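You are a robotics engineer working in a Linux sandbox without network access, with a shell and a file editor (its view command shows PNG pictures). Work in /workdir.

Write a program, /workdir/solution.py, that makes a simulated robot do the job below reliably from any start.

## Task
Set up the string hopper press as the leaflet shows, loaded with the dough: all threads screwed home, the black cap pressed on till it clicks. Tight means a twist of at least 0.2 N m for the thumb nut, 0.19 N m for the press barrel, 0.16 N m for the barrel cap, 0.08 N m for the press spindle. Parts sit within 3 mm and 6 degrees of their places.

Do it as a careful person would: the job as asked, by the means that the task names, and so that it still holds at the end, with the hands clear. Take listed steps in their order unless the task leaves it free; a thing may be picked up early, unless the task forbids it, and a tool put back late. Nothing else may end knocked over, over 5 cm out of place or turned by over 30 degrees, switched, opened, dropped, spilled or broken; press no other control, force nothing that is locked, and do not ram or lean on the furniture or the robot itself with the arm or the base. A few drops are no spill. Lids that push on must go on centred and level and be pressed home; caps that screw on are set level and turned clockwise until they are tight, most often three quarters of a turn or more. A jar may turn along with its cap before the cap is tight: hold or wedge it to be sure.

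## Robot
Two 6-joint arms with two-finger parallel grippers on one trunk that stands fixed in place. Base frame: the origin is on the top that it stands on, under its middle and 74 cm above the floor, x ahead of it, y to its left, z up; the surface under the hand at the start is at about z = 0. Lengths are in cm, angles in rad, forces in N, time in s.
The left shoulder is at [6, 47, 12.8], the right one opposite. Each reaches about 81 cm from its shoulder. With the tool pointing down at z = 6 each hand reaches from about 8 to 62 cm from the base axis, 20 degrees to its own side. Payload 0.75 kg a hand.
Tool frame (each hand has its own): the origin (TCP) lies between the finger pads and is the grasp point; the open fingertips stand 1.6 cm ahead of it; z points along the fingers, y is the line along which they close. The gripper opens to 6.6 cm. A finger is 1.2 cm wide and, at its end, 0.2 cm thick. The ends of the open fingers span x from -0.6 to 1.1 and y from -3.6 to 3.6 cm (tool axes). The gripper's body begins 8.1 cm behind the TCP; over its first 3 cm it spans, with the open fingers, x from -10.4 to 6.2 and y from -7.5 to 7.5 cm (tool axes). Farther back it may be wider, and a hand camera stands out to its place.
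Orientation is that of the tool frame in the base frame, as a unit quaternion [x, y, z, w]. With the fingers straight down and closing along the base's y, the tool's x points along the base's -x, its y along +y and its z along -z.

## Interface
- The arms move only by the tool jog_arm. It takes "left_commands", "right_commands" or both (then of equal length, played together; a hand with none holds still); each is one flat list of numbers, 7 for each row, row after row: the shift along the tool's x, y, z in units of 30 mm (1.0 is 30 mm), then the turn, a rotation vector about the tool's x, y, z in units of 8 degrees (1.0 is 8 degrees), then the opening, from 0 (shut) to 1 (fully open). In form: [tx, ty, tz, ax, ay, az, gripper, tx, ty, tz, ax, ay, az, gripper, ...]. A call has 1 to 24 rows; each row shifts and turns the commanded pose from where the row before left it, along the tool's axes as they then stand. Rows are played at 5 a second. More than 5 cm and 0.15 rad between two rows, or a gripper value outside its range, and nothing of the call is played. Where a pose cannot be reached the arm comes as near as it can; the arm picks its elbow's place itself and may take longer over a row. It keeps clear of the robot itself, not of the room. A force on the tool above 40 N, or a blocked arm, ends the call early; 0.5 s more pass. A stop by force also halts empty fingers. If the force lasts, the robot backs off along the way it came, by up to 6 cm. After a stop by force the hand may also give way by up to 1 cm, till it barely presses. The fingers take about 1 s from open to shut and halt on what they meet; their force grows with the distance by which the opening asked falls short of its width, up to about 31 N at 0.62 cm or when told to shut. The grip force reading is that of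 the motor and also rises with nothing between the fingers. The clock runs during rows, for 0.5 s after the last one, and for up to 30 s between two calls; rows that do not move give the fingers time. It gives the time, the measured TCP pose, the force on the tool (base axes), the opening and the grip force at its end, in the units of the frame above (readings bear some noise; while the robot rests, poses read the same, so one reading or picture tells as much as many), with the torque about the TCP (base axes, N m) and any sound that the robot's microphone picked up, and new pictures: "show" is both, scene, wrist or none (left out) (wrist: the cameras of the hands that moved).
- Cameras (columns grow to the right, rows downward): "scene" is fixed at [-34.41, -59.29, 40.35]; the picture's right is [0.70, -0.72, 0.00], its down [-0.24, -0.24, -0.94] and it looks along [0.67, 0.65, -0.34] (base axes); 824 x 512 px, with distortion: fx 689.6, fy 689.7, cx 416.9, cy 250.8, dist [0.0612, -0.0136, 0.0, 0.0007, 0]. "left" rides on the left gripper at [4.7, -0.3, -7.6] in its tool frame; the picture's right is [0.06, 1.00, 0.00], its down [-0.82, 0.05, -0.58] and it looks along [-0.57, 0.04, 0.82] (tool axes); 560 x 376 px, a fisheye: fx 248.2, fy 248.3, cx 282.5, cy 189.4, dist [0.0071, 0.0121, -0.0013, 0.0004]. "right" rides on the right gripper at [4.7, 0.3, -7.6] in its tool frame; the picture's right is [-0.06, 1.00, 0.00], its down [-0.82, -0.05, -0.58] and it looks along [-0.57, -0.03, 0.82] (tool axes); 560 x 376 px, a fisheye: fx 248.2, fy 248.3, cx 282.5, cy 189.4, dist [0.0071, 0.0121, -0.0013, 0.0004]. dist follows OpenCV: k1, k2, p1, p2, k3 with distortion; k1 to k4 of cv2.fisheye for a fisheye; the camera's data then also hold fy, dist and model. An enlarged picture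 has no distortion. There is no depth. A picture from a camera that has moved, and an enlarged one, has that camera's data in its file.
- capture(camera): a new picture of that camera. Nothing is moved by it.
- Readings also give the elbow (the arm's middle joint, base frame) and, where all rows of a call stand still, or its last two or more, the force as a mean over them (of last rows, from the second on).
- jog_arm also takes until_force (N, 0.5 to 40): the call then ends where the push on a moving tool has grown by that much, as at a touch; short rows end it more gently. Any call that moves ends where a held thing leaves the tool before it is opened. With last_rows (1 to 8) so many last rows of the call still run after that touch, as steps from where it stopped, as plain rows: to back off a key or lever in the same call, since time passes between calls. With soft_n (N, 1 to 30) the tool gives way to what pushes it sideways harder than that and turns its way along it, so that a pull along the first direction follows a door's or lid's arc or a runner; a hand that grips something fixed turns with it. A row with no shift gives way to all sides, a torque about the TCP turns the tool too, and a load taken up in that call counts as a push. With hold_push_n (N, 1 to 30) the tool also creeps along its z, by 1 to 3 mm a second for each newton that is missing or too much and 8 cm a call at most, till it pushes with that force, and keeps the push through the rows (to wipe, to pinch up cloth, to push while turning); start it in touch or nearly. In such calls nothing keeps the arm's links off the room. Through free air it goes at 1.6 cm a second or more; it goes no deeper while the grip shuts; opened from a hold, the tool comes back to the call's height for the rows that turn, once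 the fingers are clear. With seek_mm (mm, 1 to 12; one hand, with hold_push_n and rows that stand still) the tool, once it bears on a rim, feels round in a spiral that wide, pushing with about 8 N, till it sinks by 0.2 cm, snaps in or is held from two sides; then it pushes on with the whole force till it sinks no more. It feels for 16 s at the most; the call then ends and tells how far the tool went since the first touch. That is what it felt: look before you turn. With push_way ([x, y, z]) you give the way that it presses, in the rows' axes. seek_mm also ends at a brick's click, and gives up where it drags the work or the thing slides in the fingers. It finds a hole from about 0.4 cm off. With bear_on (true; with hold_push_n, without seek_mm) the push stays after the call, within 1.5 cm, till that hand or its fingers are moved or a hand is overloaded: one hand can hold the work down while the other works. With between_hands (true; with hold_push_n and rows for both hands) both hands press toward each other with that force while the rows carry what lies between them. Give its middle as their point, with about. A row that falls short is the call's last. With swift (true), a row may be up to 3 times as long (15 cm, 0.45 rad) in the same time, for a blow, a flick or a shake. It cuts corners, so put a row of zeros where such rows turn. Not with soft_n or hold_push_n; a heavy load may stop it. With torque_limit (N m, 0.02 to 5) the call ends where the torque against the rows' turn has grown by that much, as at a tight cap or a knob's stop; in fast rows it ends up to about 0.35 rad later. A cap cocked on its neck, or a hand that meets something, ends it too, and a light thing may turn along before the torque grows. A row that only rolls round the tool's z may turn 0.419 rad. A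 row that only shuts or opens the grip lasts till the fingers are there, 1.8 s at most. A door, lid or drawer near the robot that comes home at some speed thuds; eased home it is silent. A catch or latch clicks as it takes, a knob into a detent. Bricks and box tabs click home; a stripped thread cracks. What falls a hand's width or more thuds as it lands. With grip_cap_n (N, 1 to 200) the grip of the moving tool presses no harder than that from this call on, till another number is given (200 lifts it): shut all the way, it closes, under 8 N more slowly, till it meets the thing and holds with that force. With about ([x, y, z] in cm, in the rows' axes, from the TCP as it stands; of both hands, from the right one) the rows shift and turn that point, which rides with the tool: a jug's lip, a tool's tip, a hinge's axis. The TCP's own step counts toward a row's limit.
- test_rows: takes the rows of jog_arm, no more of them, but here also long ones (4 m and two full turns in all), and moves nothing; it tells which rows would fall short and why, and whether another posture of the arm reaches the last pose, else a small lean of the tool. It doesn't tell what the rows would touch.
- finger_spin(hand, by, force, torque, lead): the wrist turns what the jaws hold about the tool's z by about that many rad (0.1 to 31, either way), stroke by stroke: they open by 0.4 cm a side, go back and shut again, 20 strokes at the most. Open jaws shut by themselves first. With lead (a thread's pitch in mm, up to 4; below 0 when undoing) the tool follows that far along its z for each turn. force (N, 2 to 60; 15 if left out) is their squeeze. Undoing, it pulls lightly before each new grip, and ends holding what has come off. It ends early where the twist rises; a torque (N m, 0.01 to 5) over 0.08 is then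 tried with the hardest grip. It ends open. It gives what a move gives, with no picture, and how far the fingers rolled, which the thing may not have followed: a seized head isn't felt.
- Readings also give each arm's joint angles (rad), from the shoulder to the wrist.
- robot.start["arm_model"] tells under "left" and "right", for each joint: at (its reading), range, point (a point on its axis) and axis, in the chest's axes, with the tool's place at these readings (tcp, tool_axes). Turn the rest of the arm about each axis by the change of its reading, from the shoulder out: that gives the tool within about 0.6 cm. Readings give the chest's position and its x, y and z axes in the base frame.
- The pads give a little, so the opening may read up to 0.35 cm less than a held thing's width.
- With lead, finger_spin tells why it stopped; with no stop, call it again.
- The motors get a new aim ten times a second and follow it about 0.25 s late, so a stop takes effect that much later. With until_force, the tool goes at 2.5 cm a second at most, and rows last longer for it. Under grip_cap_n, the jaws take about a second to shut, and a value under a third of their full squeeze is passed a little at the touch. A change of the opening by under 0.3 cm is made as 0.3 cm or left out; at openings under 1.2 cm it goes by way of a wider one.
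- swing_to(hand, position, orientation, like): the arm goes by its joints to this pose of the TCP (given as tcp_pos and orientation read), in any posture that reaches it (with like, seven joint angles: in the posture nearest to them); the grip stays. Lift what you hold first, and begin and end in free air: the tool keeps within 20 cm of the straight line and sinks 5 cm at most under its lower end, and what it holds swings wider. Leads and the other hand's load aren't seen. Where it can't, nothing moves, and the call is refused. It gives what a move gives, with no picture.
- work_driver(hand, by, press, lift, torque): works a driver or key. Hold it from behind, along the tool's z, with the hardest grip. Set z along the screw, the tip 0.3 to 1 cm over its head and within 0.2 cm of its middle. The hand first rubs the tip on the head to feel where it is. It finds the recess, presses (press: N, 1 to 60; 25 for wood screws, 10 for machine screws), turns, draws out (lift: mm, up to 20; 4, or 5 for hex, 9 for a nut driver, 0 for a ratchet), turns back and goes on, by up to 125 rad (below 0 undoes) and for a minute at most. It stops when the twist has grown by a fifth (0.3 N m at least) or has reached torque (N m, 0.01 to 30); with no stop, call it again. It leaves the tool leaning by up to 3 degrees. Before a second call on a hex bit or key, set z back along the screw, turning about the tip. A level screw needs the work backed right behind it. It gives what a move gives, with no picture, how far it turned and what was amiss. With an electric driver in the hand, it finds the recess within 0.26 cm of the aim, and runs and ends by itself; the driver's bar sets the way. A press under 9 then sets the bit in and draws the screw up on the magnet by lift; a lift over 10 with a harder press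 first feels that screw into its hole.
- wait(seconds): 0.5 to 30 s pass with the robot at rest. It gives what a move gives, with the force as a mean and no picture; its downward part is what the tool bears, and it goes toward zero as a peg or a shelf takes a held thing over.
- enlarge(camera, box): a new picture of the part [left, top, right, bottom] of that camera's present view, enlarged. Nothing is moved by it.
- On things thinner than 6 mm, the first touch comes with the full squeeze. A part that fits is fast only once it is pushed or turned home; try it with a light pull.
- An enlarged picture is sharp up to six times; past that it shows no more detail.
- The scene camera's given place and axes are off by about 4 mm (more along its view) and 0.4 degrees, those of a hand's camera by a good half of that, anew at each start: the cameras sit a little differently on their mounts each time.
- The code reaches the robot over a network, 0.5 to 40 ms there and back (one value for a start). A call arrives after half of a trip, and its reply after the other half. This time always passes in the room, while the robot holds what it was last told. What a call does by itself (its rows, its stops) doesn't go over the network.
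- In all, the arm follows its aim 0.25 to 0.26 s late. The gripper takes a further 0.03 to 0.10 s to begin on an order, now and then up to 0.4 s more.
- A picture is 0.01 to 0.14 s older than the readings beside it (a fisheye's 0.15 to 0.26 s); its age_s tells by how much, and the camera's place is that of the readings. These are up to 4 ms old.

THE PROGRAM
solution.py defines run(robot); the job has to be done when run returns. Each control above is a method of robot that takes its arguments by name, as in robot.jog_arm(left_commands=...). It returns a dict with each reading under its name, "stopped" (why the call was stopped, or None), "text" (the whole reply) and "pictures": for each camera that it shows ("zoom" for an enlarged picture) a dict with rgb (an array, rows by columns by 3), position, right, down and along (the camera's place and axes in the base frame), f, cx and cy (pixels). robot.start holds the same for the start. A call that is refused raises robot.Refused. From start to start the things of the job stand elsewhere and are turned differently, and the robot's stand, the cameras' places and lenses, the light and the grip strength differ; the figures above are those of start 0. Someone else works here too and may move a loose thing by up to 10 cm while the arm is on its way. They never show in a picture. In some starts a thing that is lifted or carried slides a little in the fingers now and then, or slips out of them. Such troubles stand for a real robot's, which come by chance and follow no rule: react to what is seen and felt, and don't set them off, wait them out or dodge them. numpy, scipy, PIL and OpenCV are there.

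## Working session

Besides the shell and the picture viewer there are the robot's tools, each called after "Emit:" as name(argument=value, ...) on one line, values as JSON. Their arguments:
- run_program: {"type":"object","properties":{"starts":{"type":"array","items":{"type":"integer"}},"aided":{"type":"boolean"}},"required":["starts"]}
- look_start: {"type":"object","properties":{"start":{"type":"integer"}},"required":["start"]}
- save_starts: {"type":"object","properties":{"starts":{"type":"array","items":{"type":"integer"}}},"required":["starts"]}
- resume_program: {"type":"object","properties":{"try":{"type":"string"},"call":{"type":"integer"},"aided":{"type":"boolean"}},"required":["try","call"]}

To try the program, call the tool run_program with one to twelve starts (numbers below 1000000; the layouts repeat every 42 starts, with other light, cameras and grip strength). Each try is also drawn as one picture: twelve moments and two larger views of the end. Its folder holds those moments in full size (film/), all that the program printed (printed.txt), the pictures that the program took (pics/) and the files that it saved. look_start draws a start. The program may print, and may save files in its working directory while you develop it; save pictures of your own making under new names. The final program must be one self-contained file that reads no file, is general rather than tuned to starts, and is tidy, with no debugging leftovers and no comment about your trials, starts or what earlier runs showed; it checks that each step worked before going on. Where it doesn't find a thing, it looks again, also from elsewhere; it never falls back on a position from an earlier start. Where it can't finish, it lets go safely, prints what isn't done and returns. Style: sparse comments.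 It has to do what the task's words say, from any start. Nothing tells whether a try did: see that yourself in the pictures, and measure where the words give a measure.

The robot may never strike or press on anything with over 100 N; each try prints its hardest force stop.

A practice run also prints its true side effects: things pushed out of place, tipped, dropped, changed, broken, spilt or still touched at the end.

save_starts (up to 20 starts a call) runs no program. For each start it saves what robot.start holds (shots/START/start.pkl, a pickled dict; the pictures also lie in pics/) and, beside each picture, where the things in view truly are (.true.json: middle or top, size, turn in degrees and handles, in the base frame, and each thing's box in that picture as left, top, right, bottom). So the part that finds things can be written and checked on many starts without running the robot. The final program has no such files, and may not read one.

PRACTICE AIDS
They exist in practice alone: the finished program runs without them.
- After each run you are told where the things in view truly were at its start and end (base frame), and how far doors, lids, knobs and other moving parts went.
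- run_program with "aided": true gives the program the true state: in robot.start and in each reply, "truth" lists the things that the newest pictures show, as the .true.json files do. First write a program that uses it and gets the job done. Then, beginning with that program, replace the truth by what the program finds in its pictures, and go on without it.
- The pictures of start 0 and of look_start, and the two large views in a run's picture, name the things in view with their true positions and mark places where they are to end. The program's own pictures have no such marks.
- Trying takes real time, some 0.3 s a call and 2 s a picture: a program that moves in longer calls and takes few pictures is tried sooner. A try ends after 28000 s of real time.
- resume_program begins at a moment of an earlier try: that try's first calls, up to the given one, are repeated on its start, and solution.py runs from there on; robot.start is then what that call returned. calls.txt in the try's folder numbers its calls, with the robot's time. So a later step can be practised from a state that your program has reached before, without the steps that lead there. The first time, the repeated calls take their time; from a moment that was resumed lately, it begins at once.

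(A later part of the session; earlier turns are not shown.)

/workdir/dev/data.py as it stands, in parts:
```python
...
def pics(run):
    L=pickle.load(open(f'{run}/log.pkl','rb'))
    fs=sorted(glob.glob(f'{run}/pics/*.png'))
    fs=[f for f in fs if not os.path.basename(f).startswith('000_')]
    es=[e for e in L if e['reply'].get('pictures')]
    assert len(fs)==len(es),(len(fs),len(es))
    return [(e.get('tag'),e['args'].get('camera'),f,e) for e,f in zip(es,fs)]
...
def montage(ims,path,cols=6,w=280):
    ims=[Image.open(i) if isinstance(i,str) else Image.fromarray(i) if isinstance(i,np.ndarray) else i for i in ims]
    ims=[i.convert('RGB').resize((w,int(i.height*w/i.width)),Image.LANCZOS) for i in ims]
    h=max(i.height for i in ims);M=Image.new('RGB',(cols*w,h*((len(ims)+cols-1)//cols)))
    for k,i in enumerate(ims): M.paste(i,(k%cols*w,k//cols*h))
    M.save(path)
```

View /tmp/a.png

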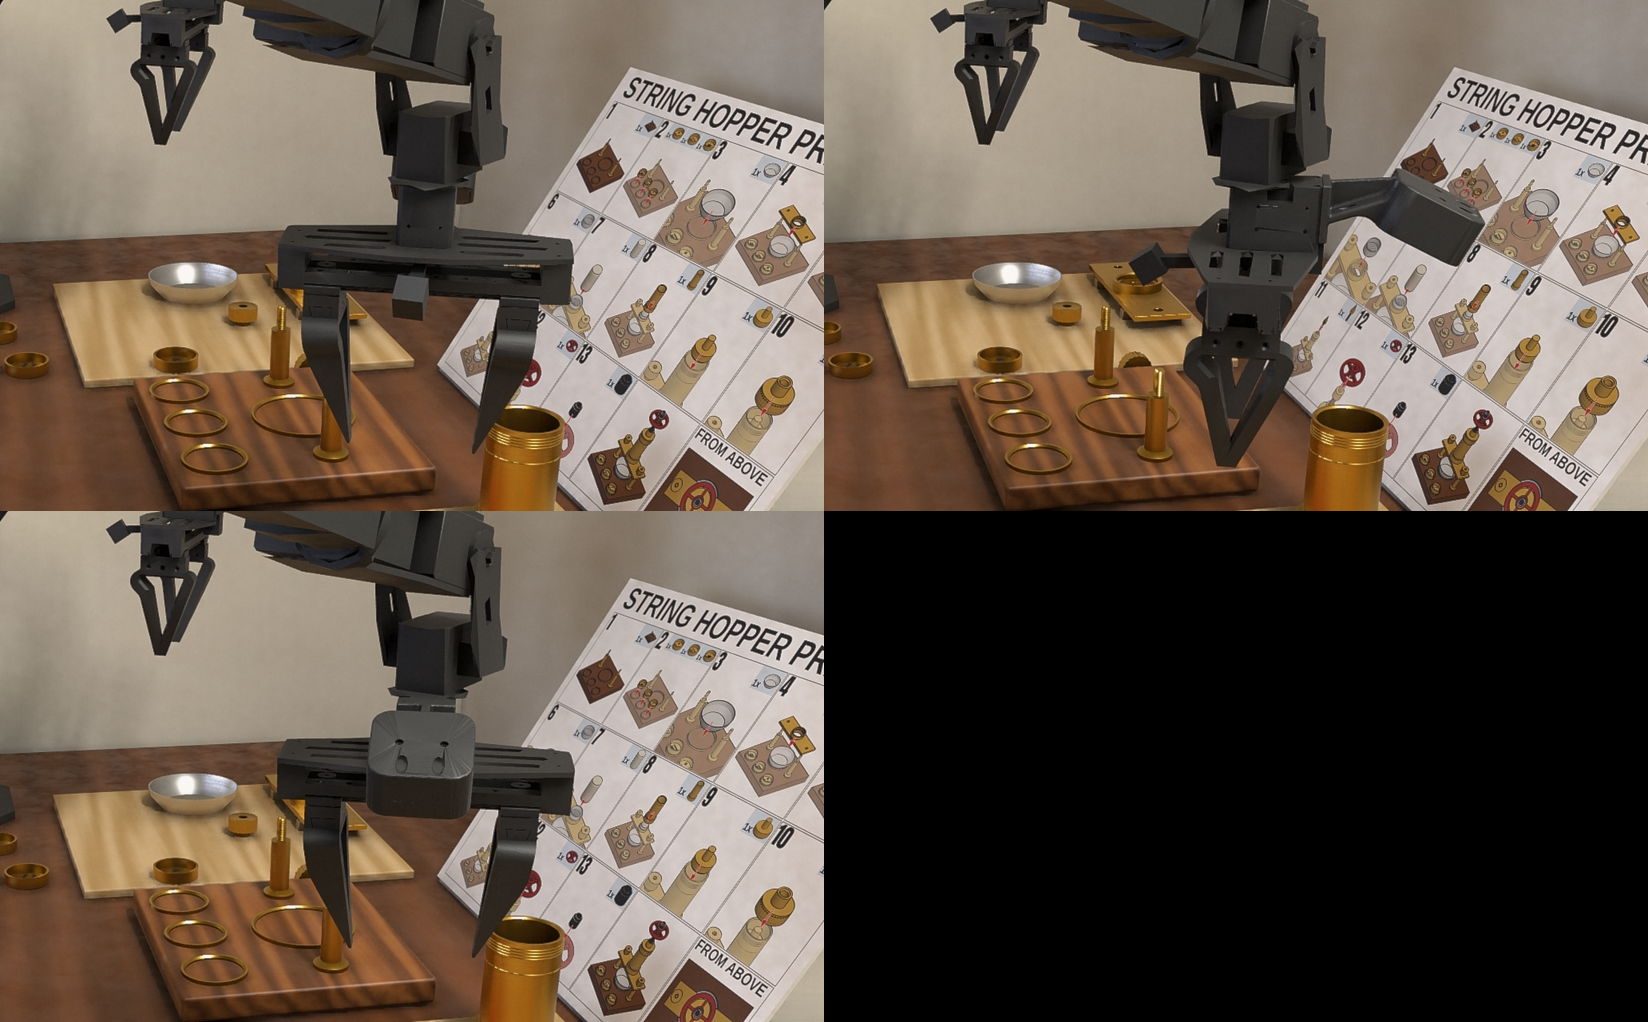

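```bash
cd /workdir; ls -la . dev runs; cat dev/geo.py dev/basic.py dev/data.py
```

```text
.:
total 48
drwxr-xr-x  8 agent agent 4096 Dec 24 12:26 .
drwxr-xr-x 22 root  root  4096 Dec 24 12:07 ..
drwxr-xr-x  2 agent agent 4096 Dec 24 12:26 __pycache__
drwxr-xr-x  3 agent agent 4096 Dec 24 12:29 dev
drwxr-xr-x  2 agent agent 4096 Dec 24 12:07 pics
drwxr-xr-x 19 agent agent 4096 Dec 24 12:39 runs
drwxr-xr-x 22 agent agent 4096 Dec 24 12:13 shots
-rw-r--r--  1 agent agent 4840 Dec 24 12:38 solution.py
drwxr-xr-x  3 agent agent 4096 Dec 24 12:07 start0
-rw-r--r--  1 agent agent  713 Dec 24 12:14 tools_list.py

dev:
total 24
drwxr-xr-x 3 agent agent 4096 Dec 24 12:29 .
drwxr-xr-x 8 agent agent 4096 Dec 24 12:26 ..
drwxr-xr-x 2 agent agent 4096 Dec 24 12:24 __pycache__
-rw-r--r-- 1 agent agent 2213 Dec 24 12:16 basic.py
-rw-r--r-- 1 agent agent 1086 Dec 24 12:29 data.py
-rw-r--r-- 1 agent agent 3102 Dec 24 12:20 geo.py

runs:
total 76
drwxr-xr-x 19 agent agent 4096 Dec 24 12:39 .
drwxr-xr-x  8 agent agent 4096 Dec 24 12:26 ..
drwxr-xr-x  4 agent agent 4096 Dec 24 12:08 001_start0
drwxr-xr-x  4 agent agent 4096 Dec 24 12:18 003_start0
drwxr-xr-x  4 agent agent 4096 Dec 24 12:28 005_start1
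drwxr-xr-x  4 agent agent 4096 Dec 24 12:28 005_start14
drwxr-xr-x  4 agent agent 4096 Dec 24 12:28 005_start19
drwxr-xr-x  4 agent agent 4096 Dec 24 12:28 005_start4
drwxr-xr-x  4 agent agent 4096 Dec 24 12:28 005_start7
drwxr-xr-x  4 agent agent 4096 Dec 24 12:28 005_start8
drwxr-xr-x  4 agent agent 4096 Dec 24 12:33 006_start3
drwxr-xr-x  4 agent agent 4096 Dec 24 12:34 007_start3
drwxr-xr-x  4 agent agent 4096 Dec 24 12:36 008_start16
drwxr-xr-x  4 agent agent 4096 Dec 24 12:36 008_start17
drwxr-xr-x  4 agent agent 4096 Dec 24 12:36 008_start5
drwxr-xr-x  4 agent agent 4096 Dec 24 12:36 008_start8
drwxr-xr-x  4 agent agent 4096 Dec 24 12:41 009_start0
drwxr-xr-x  4 agent agent 4096 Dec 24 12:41 009_start19
drwxr-xr-x  4 agent agent 4096 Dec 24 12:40 009_start8
import numpy as np, cv2, json
from scipy.spatial.transform import Rotation as Rot
def rv(v): return Rot.from_rotvec(v).as_matrix()
def logr(R): return Rot.from_matrix(R).as_rotvec()
def T(R=None,p=None):
    M=np.eye(4)
    if R is not None: M[:3,:3]=R
    if p is not None: M[:3,3]=p
    return M
class Cam:
    def __init__(s,d,rgb=None):
        s.d=d; s.rgb=d.get('rgb') if rgb is None else rgb
        R=np.array([d['right'],d['down'],d['along']],float).T
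        u,_,v=np.linalg.svd(R); s.T=T(u@v,d['position'])
        s.f=d['f'];s.fy=d.get('fy',s.f);s.cx=d['cx'];s.cy=d['cy'];s.model=d.get('model');s.k=np.array(d.get('dist',[0]*5),float)
    def proj(s,P):
        P=np.asarray(P,float)
        if s.model=='fisheye':
            r=np.hypot(P[...,0],P[...,1])+1e-9;t=np.arctan2(r,P[...,2]);k=s.k
            g=t*(1+k[0]*t**2+k[1]*t**4+k[2]*t**6+k[3]*t**8)/r; x,y=P[...,0]*g,P[...,1]*g
        else:
            x,y=P[...,0]/P[...,2],P[...,1]/P[...,2]
            if s.model=='radial':
                k=s.k;r2=x*x+y*y;g=1+k[0]*r2+k[1]*r2**2+k[4]*r2**3
                x,y=x*g+2*k[2]*x*y+k[3]*(r2+2*x*x),y*g+k[2]*(r2+2*y*y)+2*k[3]*x*y
        return np.stack([s.f*x+s.cx,s.fy*y+s.cy],-1)
    def ray(s,uv):
        uv=np.asarray(uv,float);x=(uv[...,0]-s.cx)/s.f;y=(uv[...,1]-s.cy)/s.fy
        if s.model=='fisheye':
            r=np.hypot(x,y)+1e-9;t=r.copy();k=s.k
            for _ in range(8): t=r/(1+k[0]*t**2+k[1]*t**4+k[2]*t**6+k[3]*t**8)
            return np.stack([x/r*np.sin(t),y/r*np.sin(t),np.cos(t)],-1)
        if s.model=='radial':
            x0,y0=x,y;k=s.k
            for _ in range(8):
                r2=x*x+y*y;g=1+k[0]*r2+k[1]*r2**2+k[4]*r2**3
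                x,y=(x0-2*k[2]*x*y-k[3]*(r2+2*x*x))/g,(y0-k[2]*(r2+2*y*y)-2*k[3]*x*y)/g
        d=np.stack([x,y,np.ones_like(x)],-1);return d/np.linalg.norm(d,axis=-1,keepdims=True)
    def wproj(s,P): return s.proj((np.asarray(P,float)-s.T[:3,3])@s.T[:3,:3])
    def hit(s,uv,z):
        d=s.ray(uv)@s.T[:3,:3].T;o=s.T[:3,3];return o+d*((z-o[2])/d[...,2])[...,None]
def load(path):
    from PIL import Image
    path=path.replace('.png','').replace('.json','')
    return Cam(json.load(open(path+'.json')),np.array(Image.open(path+'.png').convert('RGB')))
class Kin:
    def __init__(s,m,chest):
        i=[0,1,3,4,5,6]
        s.q0=np.array(m['at'])[i];s.pt=np.array(m['point'])[i]+chest;s.ax=np.array(m['axis'])[i];s.ax/=np.linalg.norm(s.ax,axis=1)[:,None]
        s.lim=np.array(m['range'])[i]
        u,_,v=np.linalg.svd(np.array(m['tool_axes']).T);s.T0=T(u@v,np.array(m['tcp'])+chest)
    def fk(s,q):
        M=np.eye(4);A=[];P=[]
        for a,p,d in zip(s.ax,s.pt,q-s.q0):
            A.append(M[:3,:3]@a);P.append(M[:3,:3]@p+M[:3,3])
            R=rv(a*d);M=M@T(R,p-R@p)
        M=M@s.T0;A=np.array(A);P=np.array(P)
        return M,np.vstack([np.cross(A,M[:3,3]-P).T,A.T])
    def ik(s,M,q):
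        q=np.array(q,float)
        for _ in range(30):
            F,J=s.fk(q);e=np.r_[M[:3,3]-F[:3,3],logr(M[:3,:3]@F[:3,:3].T)]
            q+=np.linalg.solve(J,e)
            if abs(e).max()<1e-7:break
        return q
import numpy as np, pickle, time, os
from scipy.spatial.transform import Rotation as Rot
DOWN=np.diag([-1.,1.,-1.])
def rv(v): return Rot.from_rotvec(v).as_matrix()
def logr(R): return Rot.from_matrix(R).as_rotvec()
def down(yaw=0,pitch=0):
    return rv([0,0,np.radians(yaw)])@DOWN@rv([0,np.radians(pitch),0])
class Rig:
    def __init__(s,robot):
        s.r=robot; s.last=robot.start; s.log=[]
        s.cmd={h:s.pose(h) for h in('left','right')}
        s.grip={h:min(1,s.last[h+'_finger_gap']/6.6) for h in('left','right')}
        s.n=0
    def pose(s,h):
        return np.array(s.last[h+'_tcp_pos']),Rot.from_quat(s.last[h+'_orientation']).as_matrix()
    def call(s,name,**k):
        t=time.time()
        r=getattr(s.r,name)(**k); s.n+=1
        if 'left_tcp_pos' in r or 'right_tcp_pos' in r: s.last={**s.last,**r}
        s.log.append(dict(n=s.n,name=name,args=k,reply=r,last={a:b for a,b in s.last.items() if a not in('pictures','text')},cmd=dict(s.cmd),dt=time.time()-t))
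        return r
    def go(s,h,p=None,R=None,g=None,step=3.,turn=.12,rest=2,**k):
        p0,R0=s.cmd[h]
        p=p0 if p is None else np.array(p,float); R=R0 if R is None else R
        if g is not None: s.grip[h]=g
        w=logr(R0.T@R)
        n=int(max(1,np.ceil(np.linalg.norm(p-p0)/step),np.ceil(np.linalg.norm(w)/turn)))
        rows=[];Rc=R0
        for i in range(n):
            rows.append([*(Rc.T@(p-p0)/n/3),*(w/n/np.radians(8)),s.grip[h]]); Rc=Rc@rv(w/n)
        rows+=[[0]*6+[s.grip[h]]]*rest
        s.cmd[h]=(p,R)
        for i in range(0,len(rows),24):
            r=s.call('jog_arm',**{h+'_commands':[float(x) for row in rows[i:i+24] for x in row]},**k)
            if r['stopped']: print('STOP',r['stopped']);break
        return r
    def show(s,h,tag=''):
        p,R=s.pose(h);pc,Rc=s.cmd[h]
        print(tag,s.n,h,'t',s.last['time_s'],'p',p,'err',np.round(p-pc,2),np.round(np.degrees(logr(R@Rc.T)),2),'F',s.last[h+'_ft_force'],s.last[h+'_torque'],'gap',s.last[h+'_finger_gap'],s.last[h+'_finger_force'],'dt %.2f'%s.log[-1]['dt'])
    def save(s):
        for e in s.log:
            for c in e['reply'].get('pictures',{}).values(): c.pop('rgb',None)
        pickle.dump(s.log,open('log.pkl','wb'))
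import pickle,glob,os,sys,json,numpy as np
from geo import *
from PIL import Image,ImageDraw
def pics(run):
    L=pickle.load(open(f'{run}/log.pkl','rb'))
    fs=sorted(glob.glob(f'{run}/pics/*.png'))
    fs=[f for f in fs if not os.path.basename(f).startswith('000_')]
    es=[e for e in L if e['reply'].get('pictures')]
    assert len(fs)==len(es),(len(fs),len(es))
    return [(e.get('tag'),e['args'].get('camera'),f,e) for e,f in zip(es,fs)]
def truth(s):
    d={}
    for c in ['scene','left','right']:
        for t in json.load(open(f'/workdir/shots/{s}/pics/000_{c}.true.json'))['things']:
            d[(t['name'],tuple(t['centre']))]=t
    return list(d.values())
def montage(ims,path,cols=6,w=280):
    ims=[Image.open(i) if isinstance(i,str) else Image.fromarray(i) if isinstance(i,np.ndarray) else i for i in ims]
    ims=[i.convert('RGB').resize((w,int(i.height*w/i.width)),Image.LANCZOS) for i in ims]
    h=max(i.height for i in ims);M=Image.new('RGB',(cols*w,h*((len(ims)+cols-1)//cols)))
    for k,i in enumerate(ims): M.paste(i,(k%cols*w,k//cols*h))
    M.save(path)
```

View /workdir/start0/pics/000_scene.png

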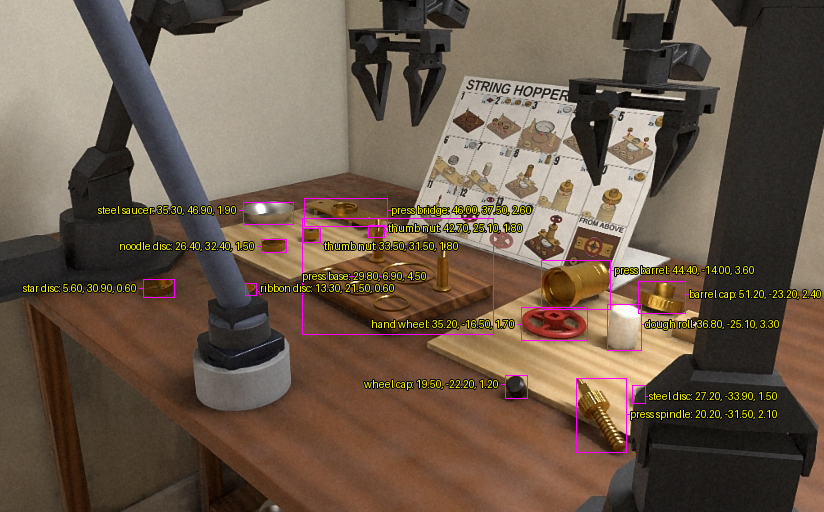

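```bash
cd /workdir; python -c "
import sys; sys.path.insert(0,'dev')
from data import *
for r in ['runs/008_start5','runs/009_start8','runs/005_start8']:
    P=pics(r); print(r,[(i,p[0],p[1]) for i,p in enumerate(P)])
"; cat shots/0/pics/000_scene.true.json | head -c 1500; ls runs/003_start0/pics runs/001_start0/pics; cat tools_list.py
```

```text
runs/008_start5 [(0, 'base', 'scene'), (1, 'base', 'scene'), (2, 'base', 'scene'), (3, 'base', 'scene'), (4, 'base', 'scene'), (5, 'steel saucer', 'scene'), (6, 'press bridge', 'scene'), (7, 'steel disc', 'scene'), (8, 'star disc', 'scene'), (9, 'ribbon disc', 'scene'), (10, 'noodle disc', 'scene'), (11, 'dough roll', 'scene'), (12, 'press piston', 'scene'), (13, 'hand wheel', 'scene'), (14, 'thumb nut', 'scene'), (15, 'thumb nut', 'scene'), (16, 'press barrel', 'scene'), (17, 'barrel cap', 'scene'), (18, 'press spindle', 'scene'), (19, 'wheel cap', 'scene'), (20, 'leaflet', 'scene'), (21, 'leaflet', 'scene'), (22, 'block', 'scene')]
runs/009_start8 [(0, 'finger', 'left'), (1, 'finger', 'left'), (2, 'finger', 'left'), (3, 'finger', 'left'), (4, 'finger', 'left'), (5, 'finger', 'left'), (6, 'base', 'left'), (7, 'base', 'left'), (8, 'base', 'left'), (9, 'base', 'left'), (10, 'base', 'left'), (11, 'base', 'left'), (12, 'base', 'left'), (13, 'base', 'left'), (14, 'base', 'left'), (15, 'base', 'left'), (16, 'base', 'left'), (17, 'finger', 'right'), (18, 'finger', 'right'), (19, 'finger', 'right'), (20, 'finger', 'right'), (21, 'finger', 'right'), (22, 'finger', 'right'), (23, 'base', 'right'), (24, 'base', 'right'), (25, 'base', 'right'), (26, 'hand', 'scene'), (27, 'hand', 'scene'), (28, 'hand', 'scene')]
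runs/005_start8 [(0, 'survey', 'left'), (1, 'survey', 'left'), (2, 'survey', 'left'), (3, 'base', 'left'), (4, 'base', 'left'), (5, 'base', 'left'), (6, 'base', 'left'), (7, 'base', 'left'), (8, 'press bridge', 'left'), (9, 'thumb nut', 'left'), (10, 'thumb nut', 'left'), (11, 'steel saucer', 'left'), (12, 'noodle disc', 'left'), (13, 'ribbon disc', 'left'), (14, 'survey', 'right'), (15, 'survey', 'right'), (16, 'survey', 'right'), (17, 'base', 'right'), (18, 'base', 'right'), (19, 'base', 'right'), (20, 'base', 'right'), (21, 'base', 'right'), (22, 'press barrel', 'right'), (23, 'barrel cap', 'right'), (24, 'hand wheel', 'right'), (25, 'dough roll', 'right'), (26, 'wheel cap', 'right'), (27, 'press piston', 'right'), (28, 'steel disc', 'right'), (29, 'press spindle', 'right')]
{"time_s": 0.0, "things": [{"name": "press base", "centre": [29.8, 6.9, 4.5], "size": [21.0, 18.8, 9.0], "yaw": -94.0, "tilt": 0, "foot_top_z": [0.0, 9.0], "box": [302, 218, 493, 334]}, {"name": "steel saucer", "centre": [35.3, 46.9, 1.9], "size": [9.2, 9.2, 2.0], "yaw": -170.0, "tilt": 0, "foot_top_z": [0.9, 2.9], "box": [243, 202, 293, 224]}, {"name": "press bridge", "centre": [46.0, 37.5, 2.6], "size": [17.6, 5.6, 1.4], "yaw": -90.0, "tilt": 0, "foot_top_z": [1.9, 3.3], "box": [304, 198, 387, 226]}, {"name": "steel disc", "centre": [27.2, -33.9, 1.5], "size": [4.0, 4.0, 1.1], "yaw": 85.0, "tilt": 0, "foot_top_z": [0.9, 2.0], "box": [632, 385, 645, 403]}, {"name": "star disc", "centre": [5.6, 30.9, 0.6], "size": [4.0, 4.0, 1.1], "yaw": 0.0, "tilt": 0, "foot_top_z": [0.0, 1.1], "box": [143, 279, 174, 297]}, {"name": "ribbon disc", "centre": [13.3, 21.5, 0.6], "size": [4.0, 4.0, 1.1], "yaw": 101.0, "tilt": 0, "foot_top_z": [0.0, 1.1], "box": [245, 283, 256, 295]}, {"name": "noodle disc", "centre":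 [26.4, 32.4, 1.5], "size": [4.0, 4.0, 1.1], "yaw": -112.0, "tilt": 0, "foot_top_z": [0.9, 2.0], "box": [261, 239, 286, 252]}, {"name": "dough roll", "centre": [36.8, -25.1, 3.3], "size": [3.4, 3.4, 4.8], "yaw": 2.0, "tilt": 0, "foot_top_z": [0.9, 5.7], "box": [607, 304, 641, 350]}, {"name": "press piston", "centre": [38.2, -35.7, 2.1], "size": [4.0, 4.0, 2.8], "yaw": 51.0, "tilt": 29, "foot_top_z": [-0.5, 4.7]}, {"name": "hand wheel", "centre": [35.2, -16.5, 1.7], "size": [8.2, 8.2,runs/001_start0/pics:
000_left.json
000_left.png
000_right.json
000_right.png
000_scene.json
000_scene.png
001_zoom.json
001_zoom.png
002_zoom.json
002_zoom.png
003_zoom.json
003_zoom.png
004_zoom.json
004_zoom.png
005_zoom.json
005_zoom.png
006_zoom.json
006_zoom.png
007_zoom.json
007_zoom.png
008_zoom.json
008_zoom.png
009_zoom.json
009_zoom.png
010_zoom.json
010_zoom.png
011_zoom.json
011_zoom.png
012_zoom.json
012_zoom.png
013_zoom.json
013_zoom.png

runs/003_start0/pics:
000_left.json
000_left.png
000_right.json
000_right.png
000_scene.json
000_scene.png
004_left.json
004_left.png
005_zoom.json
005_zoom.png
006_zoom.json
006_zoom.png
007_zoom.json
007_zoom.png
010_left.json
010_left.png
012_left.json
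012_left.png
014_left.json
014_left.png
017_left.json
017_left.png
020_left.json
020_left.png
022_left.json
022_left.png
024_left.json
024_left.png
027_left.json
027_left.png
import json,sys,glob,collections
def truth(s):
    d={}
    for c in ['scene','left','right']:
        for t in json.load(open(f'shots/{s}/pics/000_{c}.true.json'))['things']:
            d[(t['name'],tuple(t['centre']))]=t
    return list(d.values())
if __name__=='__main__':
    ss=sorted(int(p.split('/')[1]) for p in glob.glob('shots/*'))
    by=collections.defaultdict(list)
    for s in ss:
        for t in truth(s): by[t['name']].append((s,t))
    for n,l in by.items():
        print(n,l[0][1]['size'])
        print('   '+' | '.join(f"{s}: {t['centre'][0]:.0f},{t['centre'][1]:.0f},{t['centre'][2]} y{t['yaw']:.0f} t{t['tilt']}"+('' if t['size']==l[0][1]['size'] else ' '+str(t['size'])) for s,t in l))
```

```bash
cd /workdir; python -c "
import sys; sys.path.insert(0,'dev')
from data import *
P=pics('runs/008_start5'); montage([P[20][2],P[21][2]],'/tmp/a.png',cols=2,w=900)
P=pics('runs/009_start8'); montage([P[i][2] for i in [0,1,2,3,4,5,6,7,26,27,28,23]],'/tmp/b.png',cols=4,w=450)
"
```

```text
(no output)
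```

View /tmp/a.png

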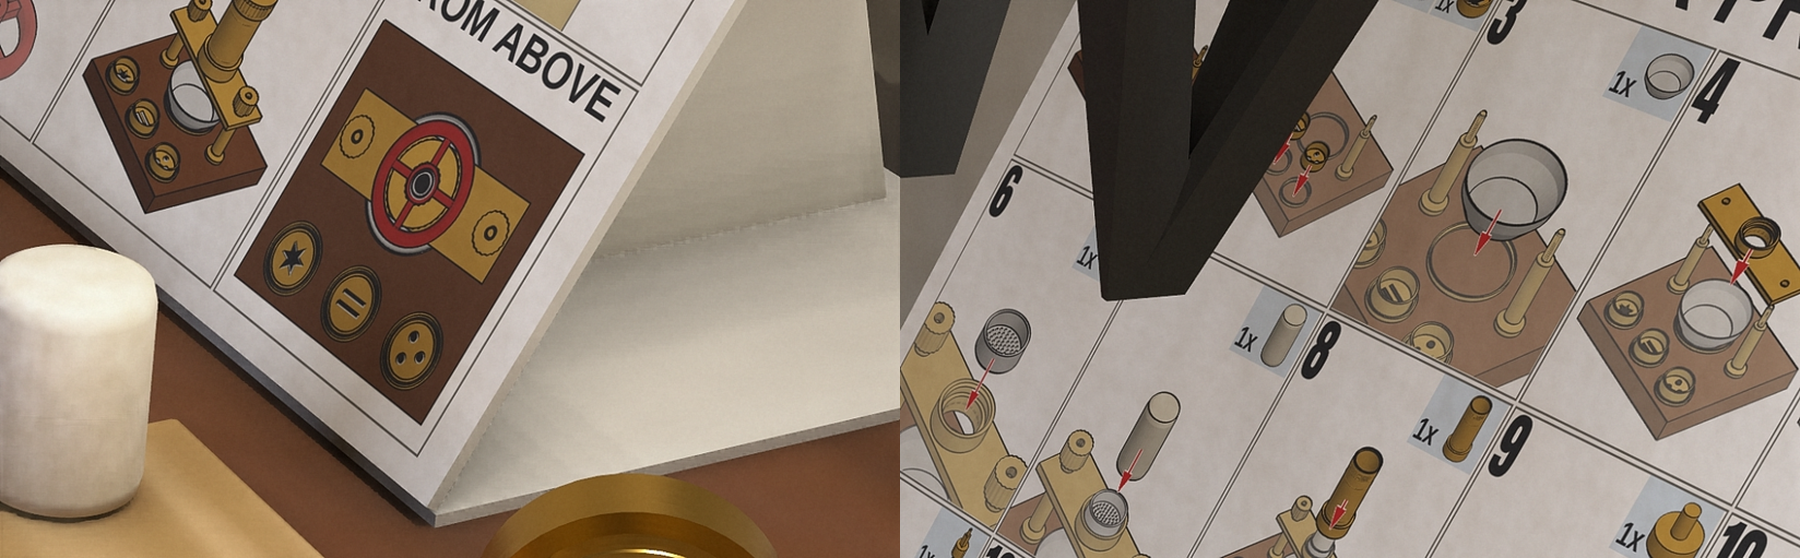

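View /tmp/b.png

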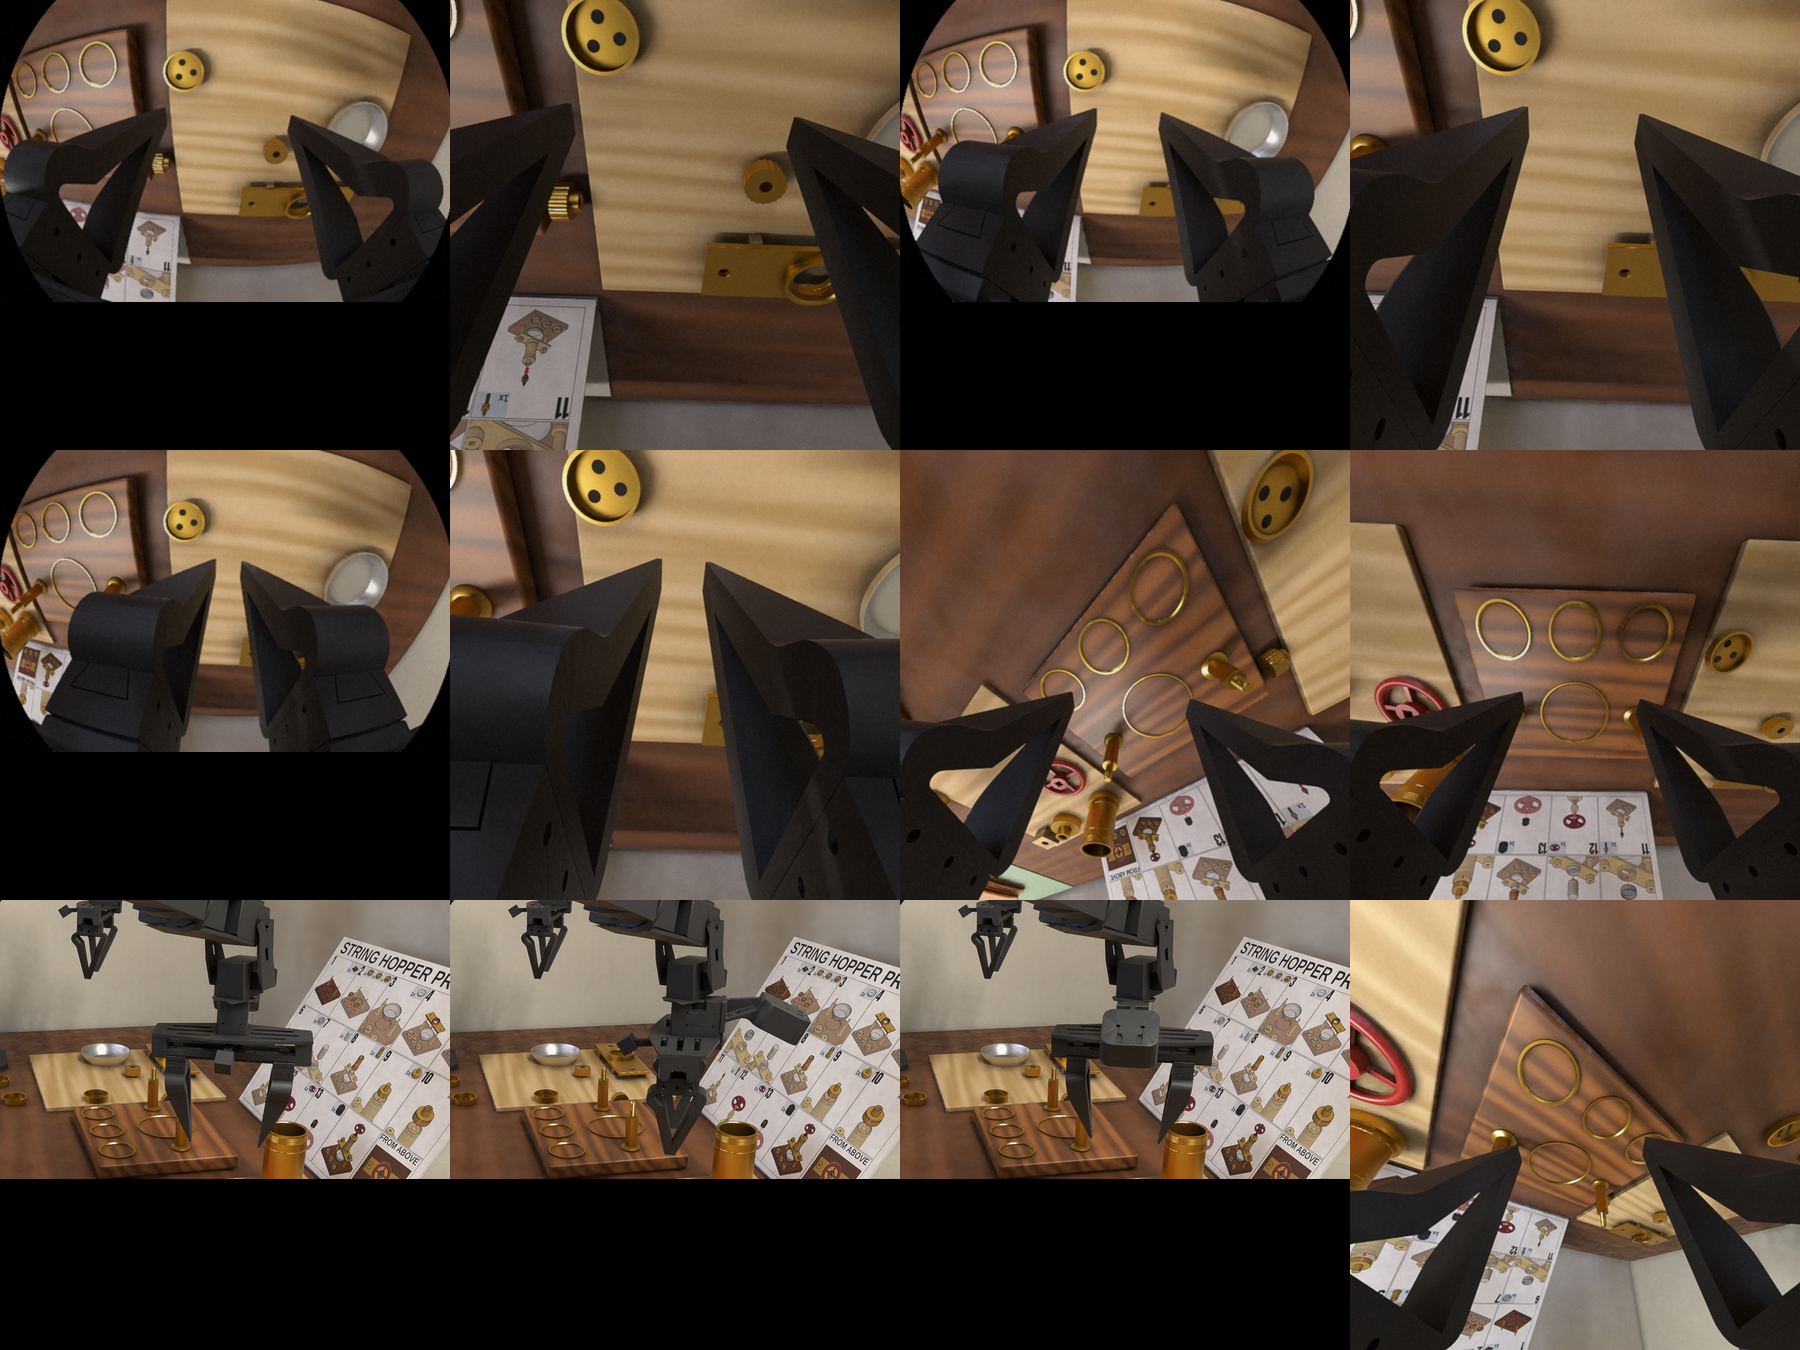

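```bash
cd /workdir; python -c "
import sys; sys.path.insert(0,'dev')
from data import *
P=pics('runs/008_start16'); Q=pics('runs/008_start8')
montage([P[i][2] for i in [0,1,2,3]]+[Q[i][2] for i in [1,4]],'/tmp/a.png',cols=3,w=620)
"; cat runs/009_start8/pics/$(ls runs/009_start8/pics | grep zoom.json | head -1)
```

```text
{"position": [25.39, 25.88, 20.41], "right": [-0.0575, 0.9984, 0.0048], "down": [0.8201, 0.0445, 0.5705], "along": [0.5693, 0.0368, -0.8213], "f": 420.9, "cx": 286.5, "cy": 227.2, "age_s": 0.193}
```

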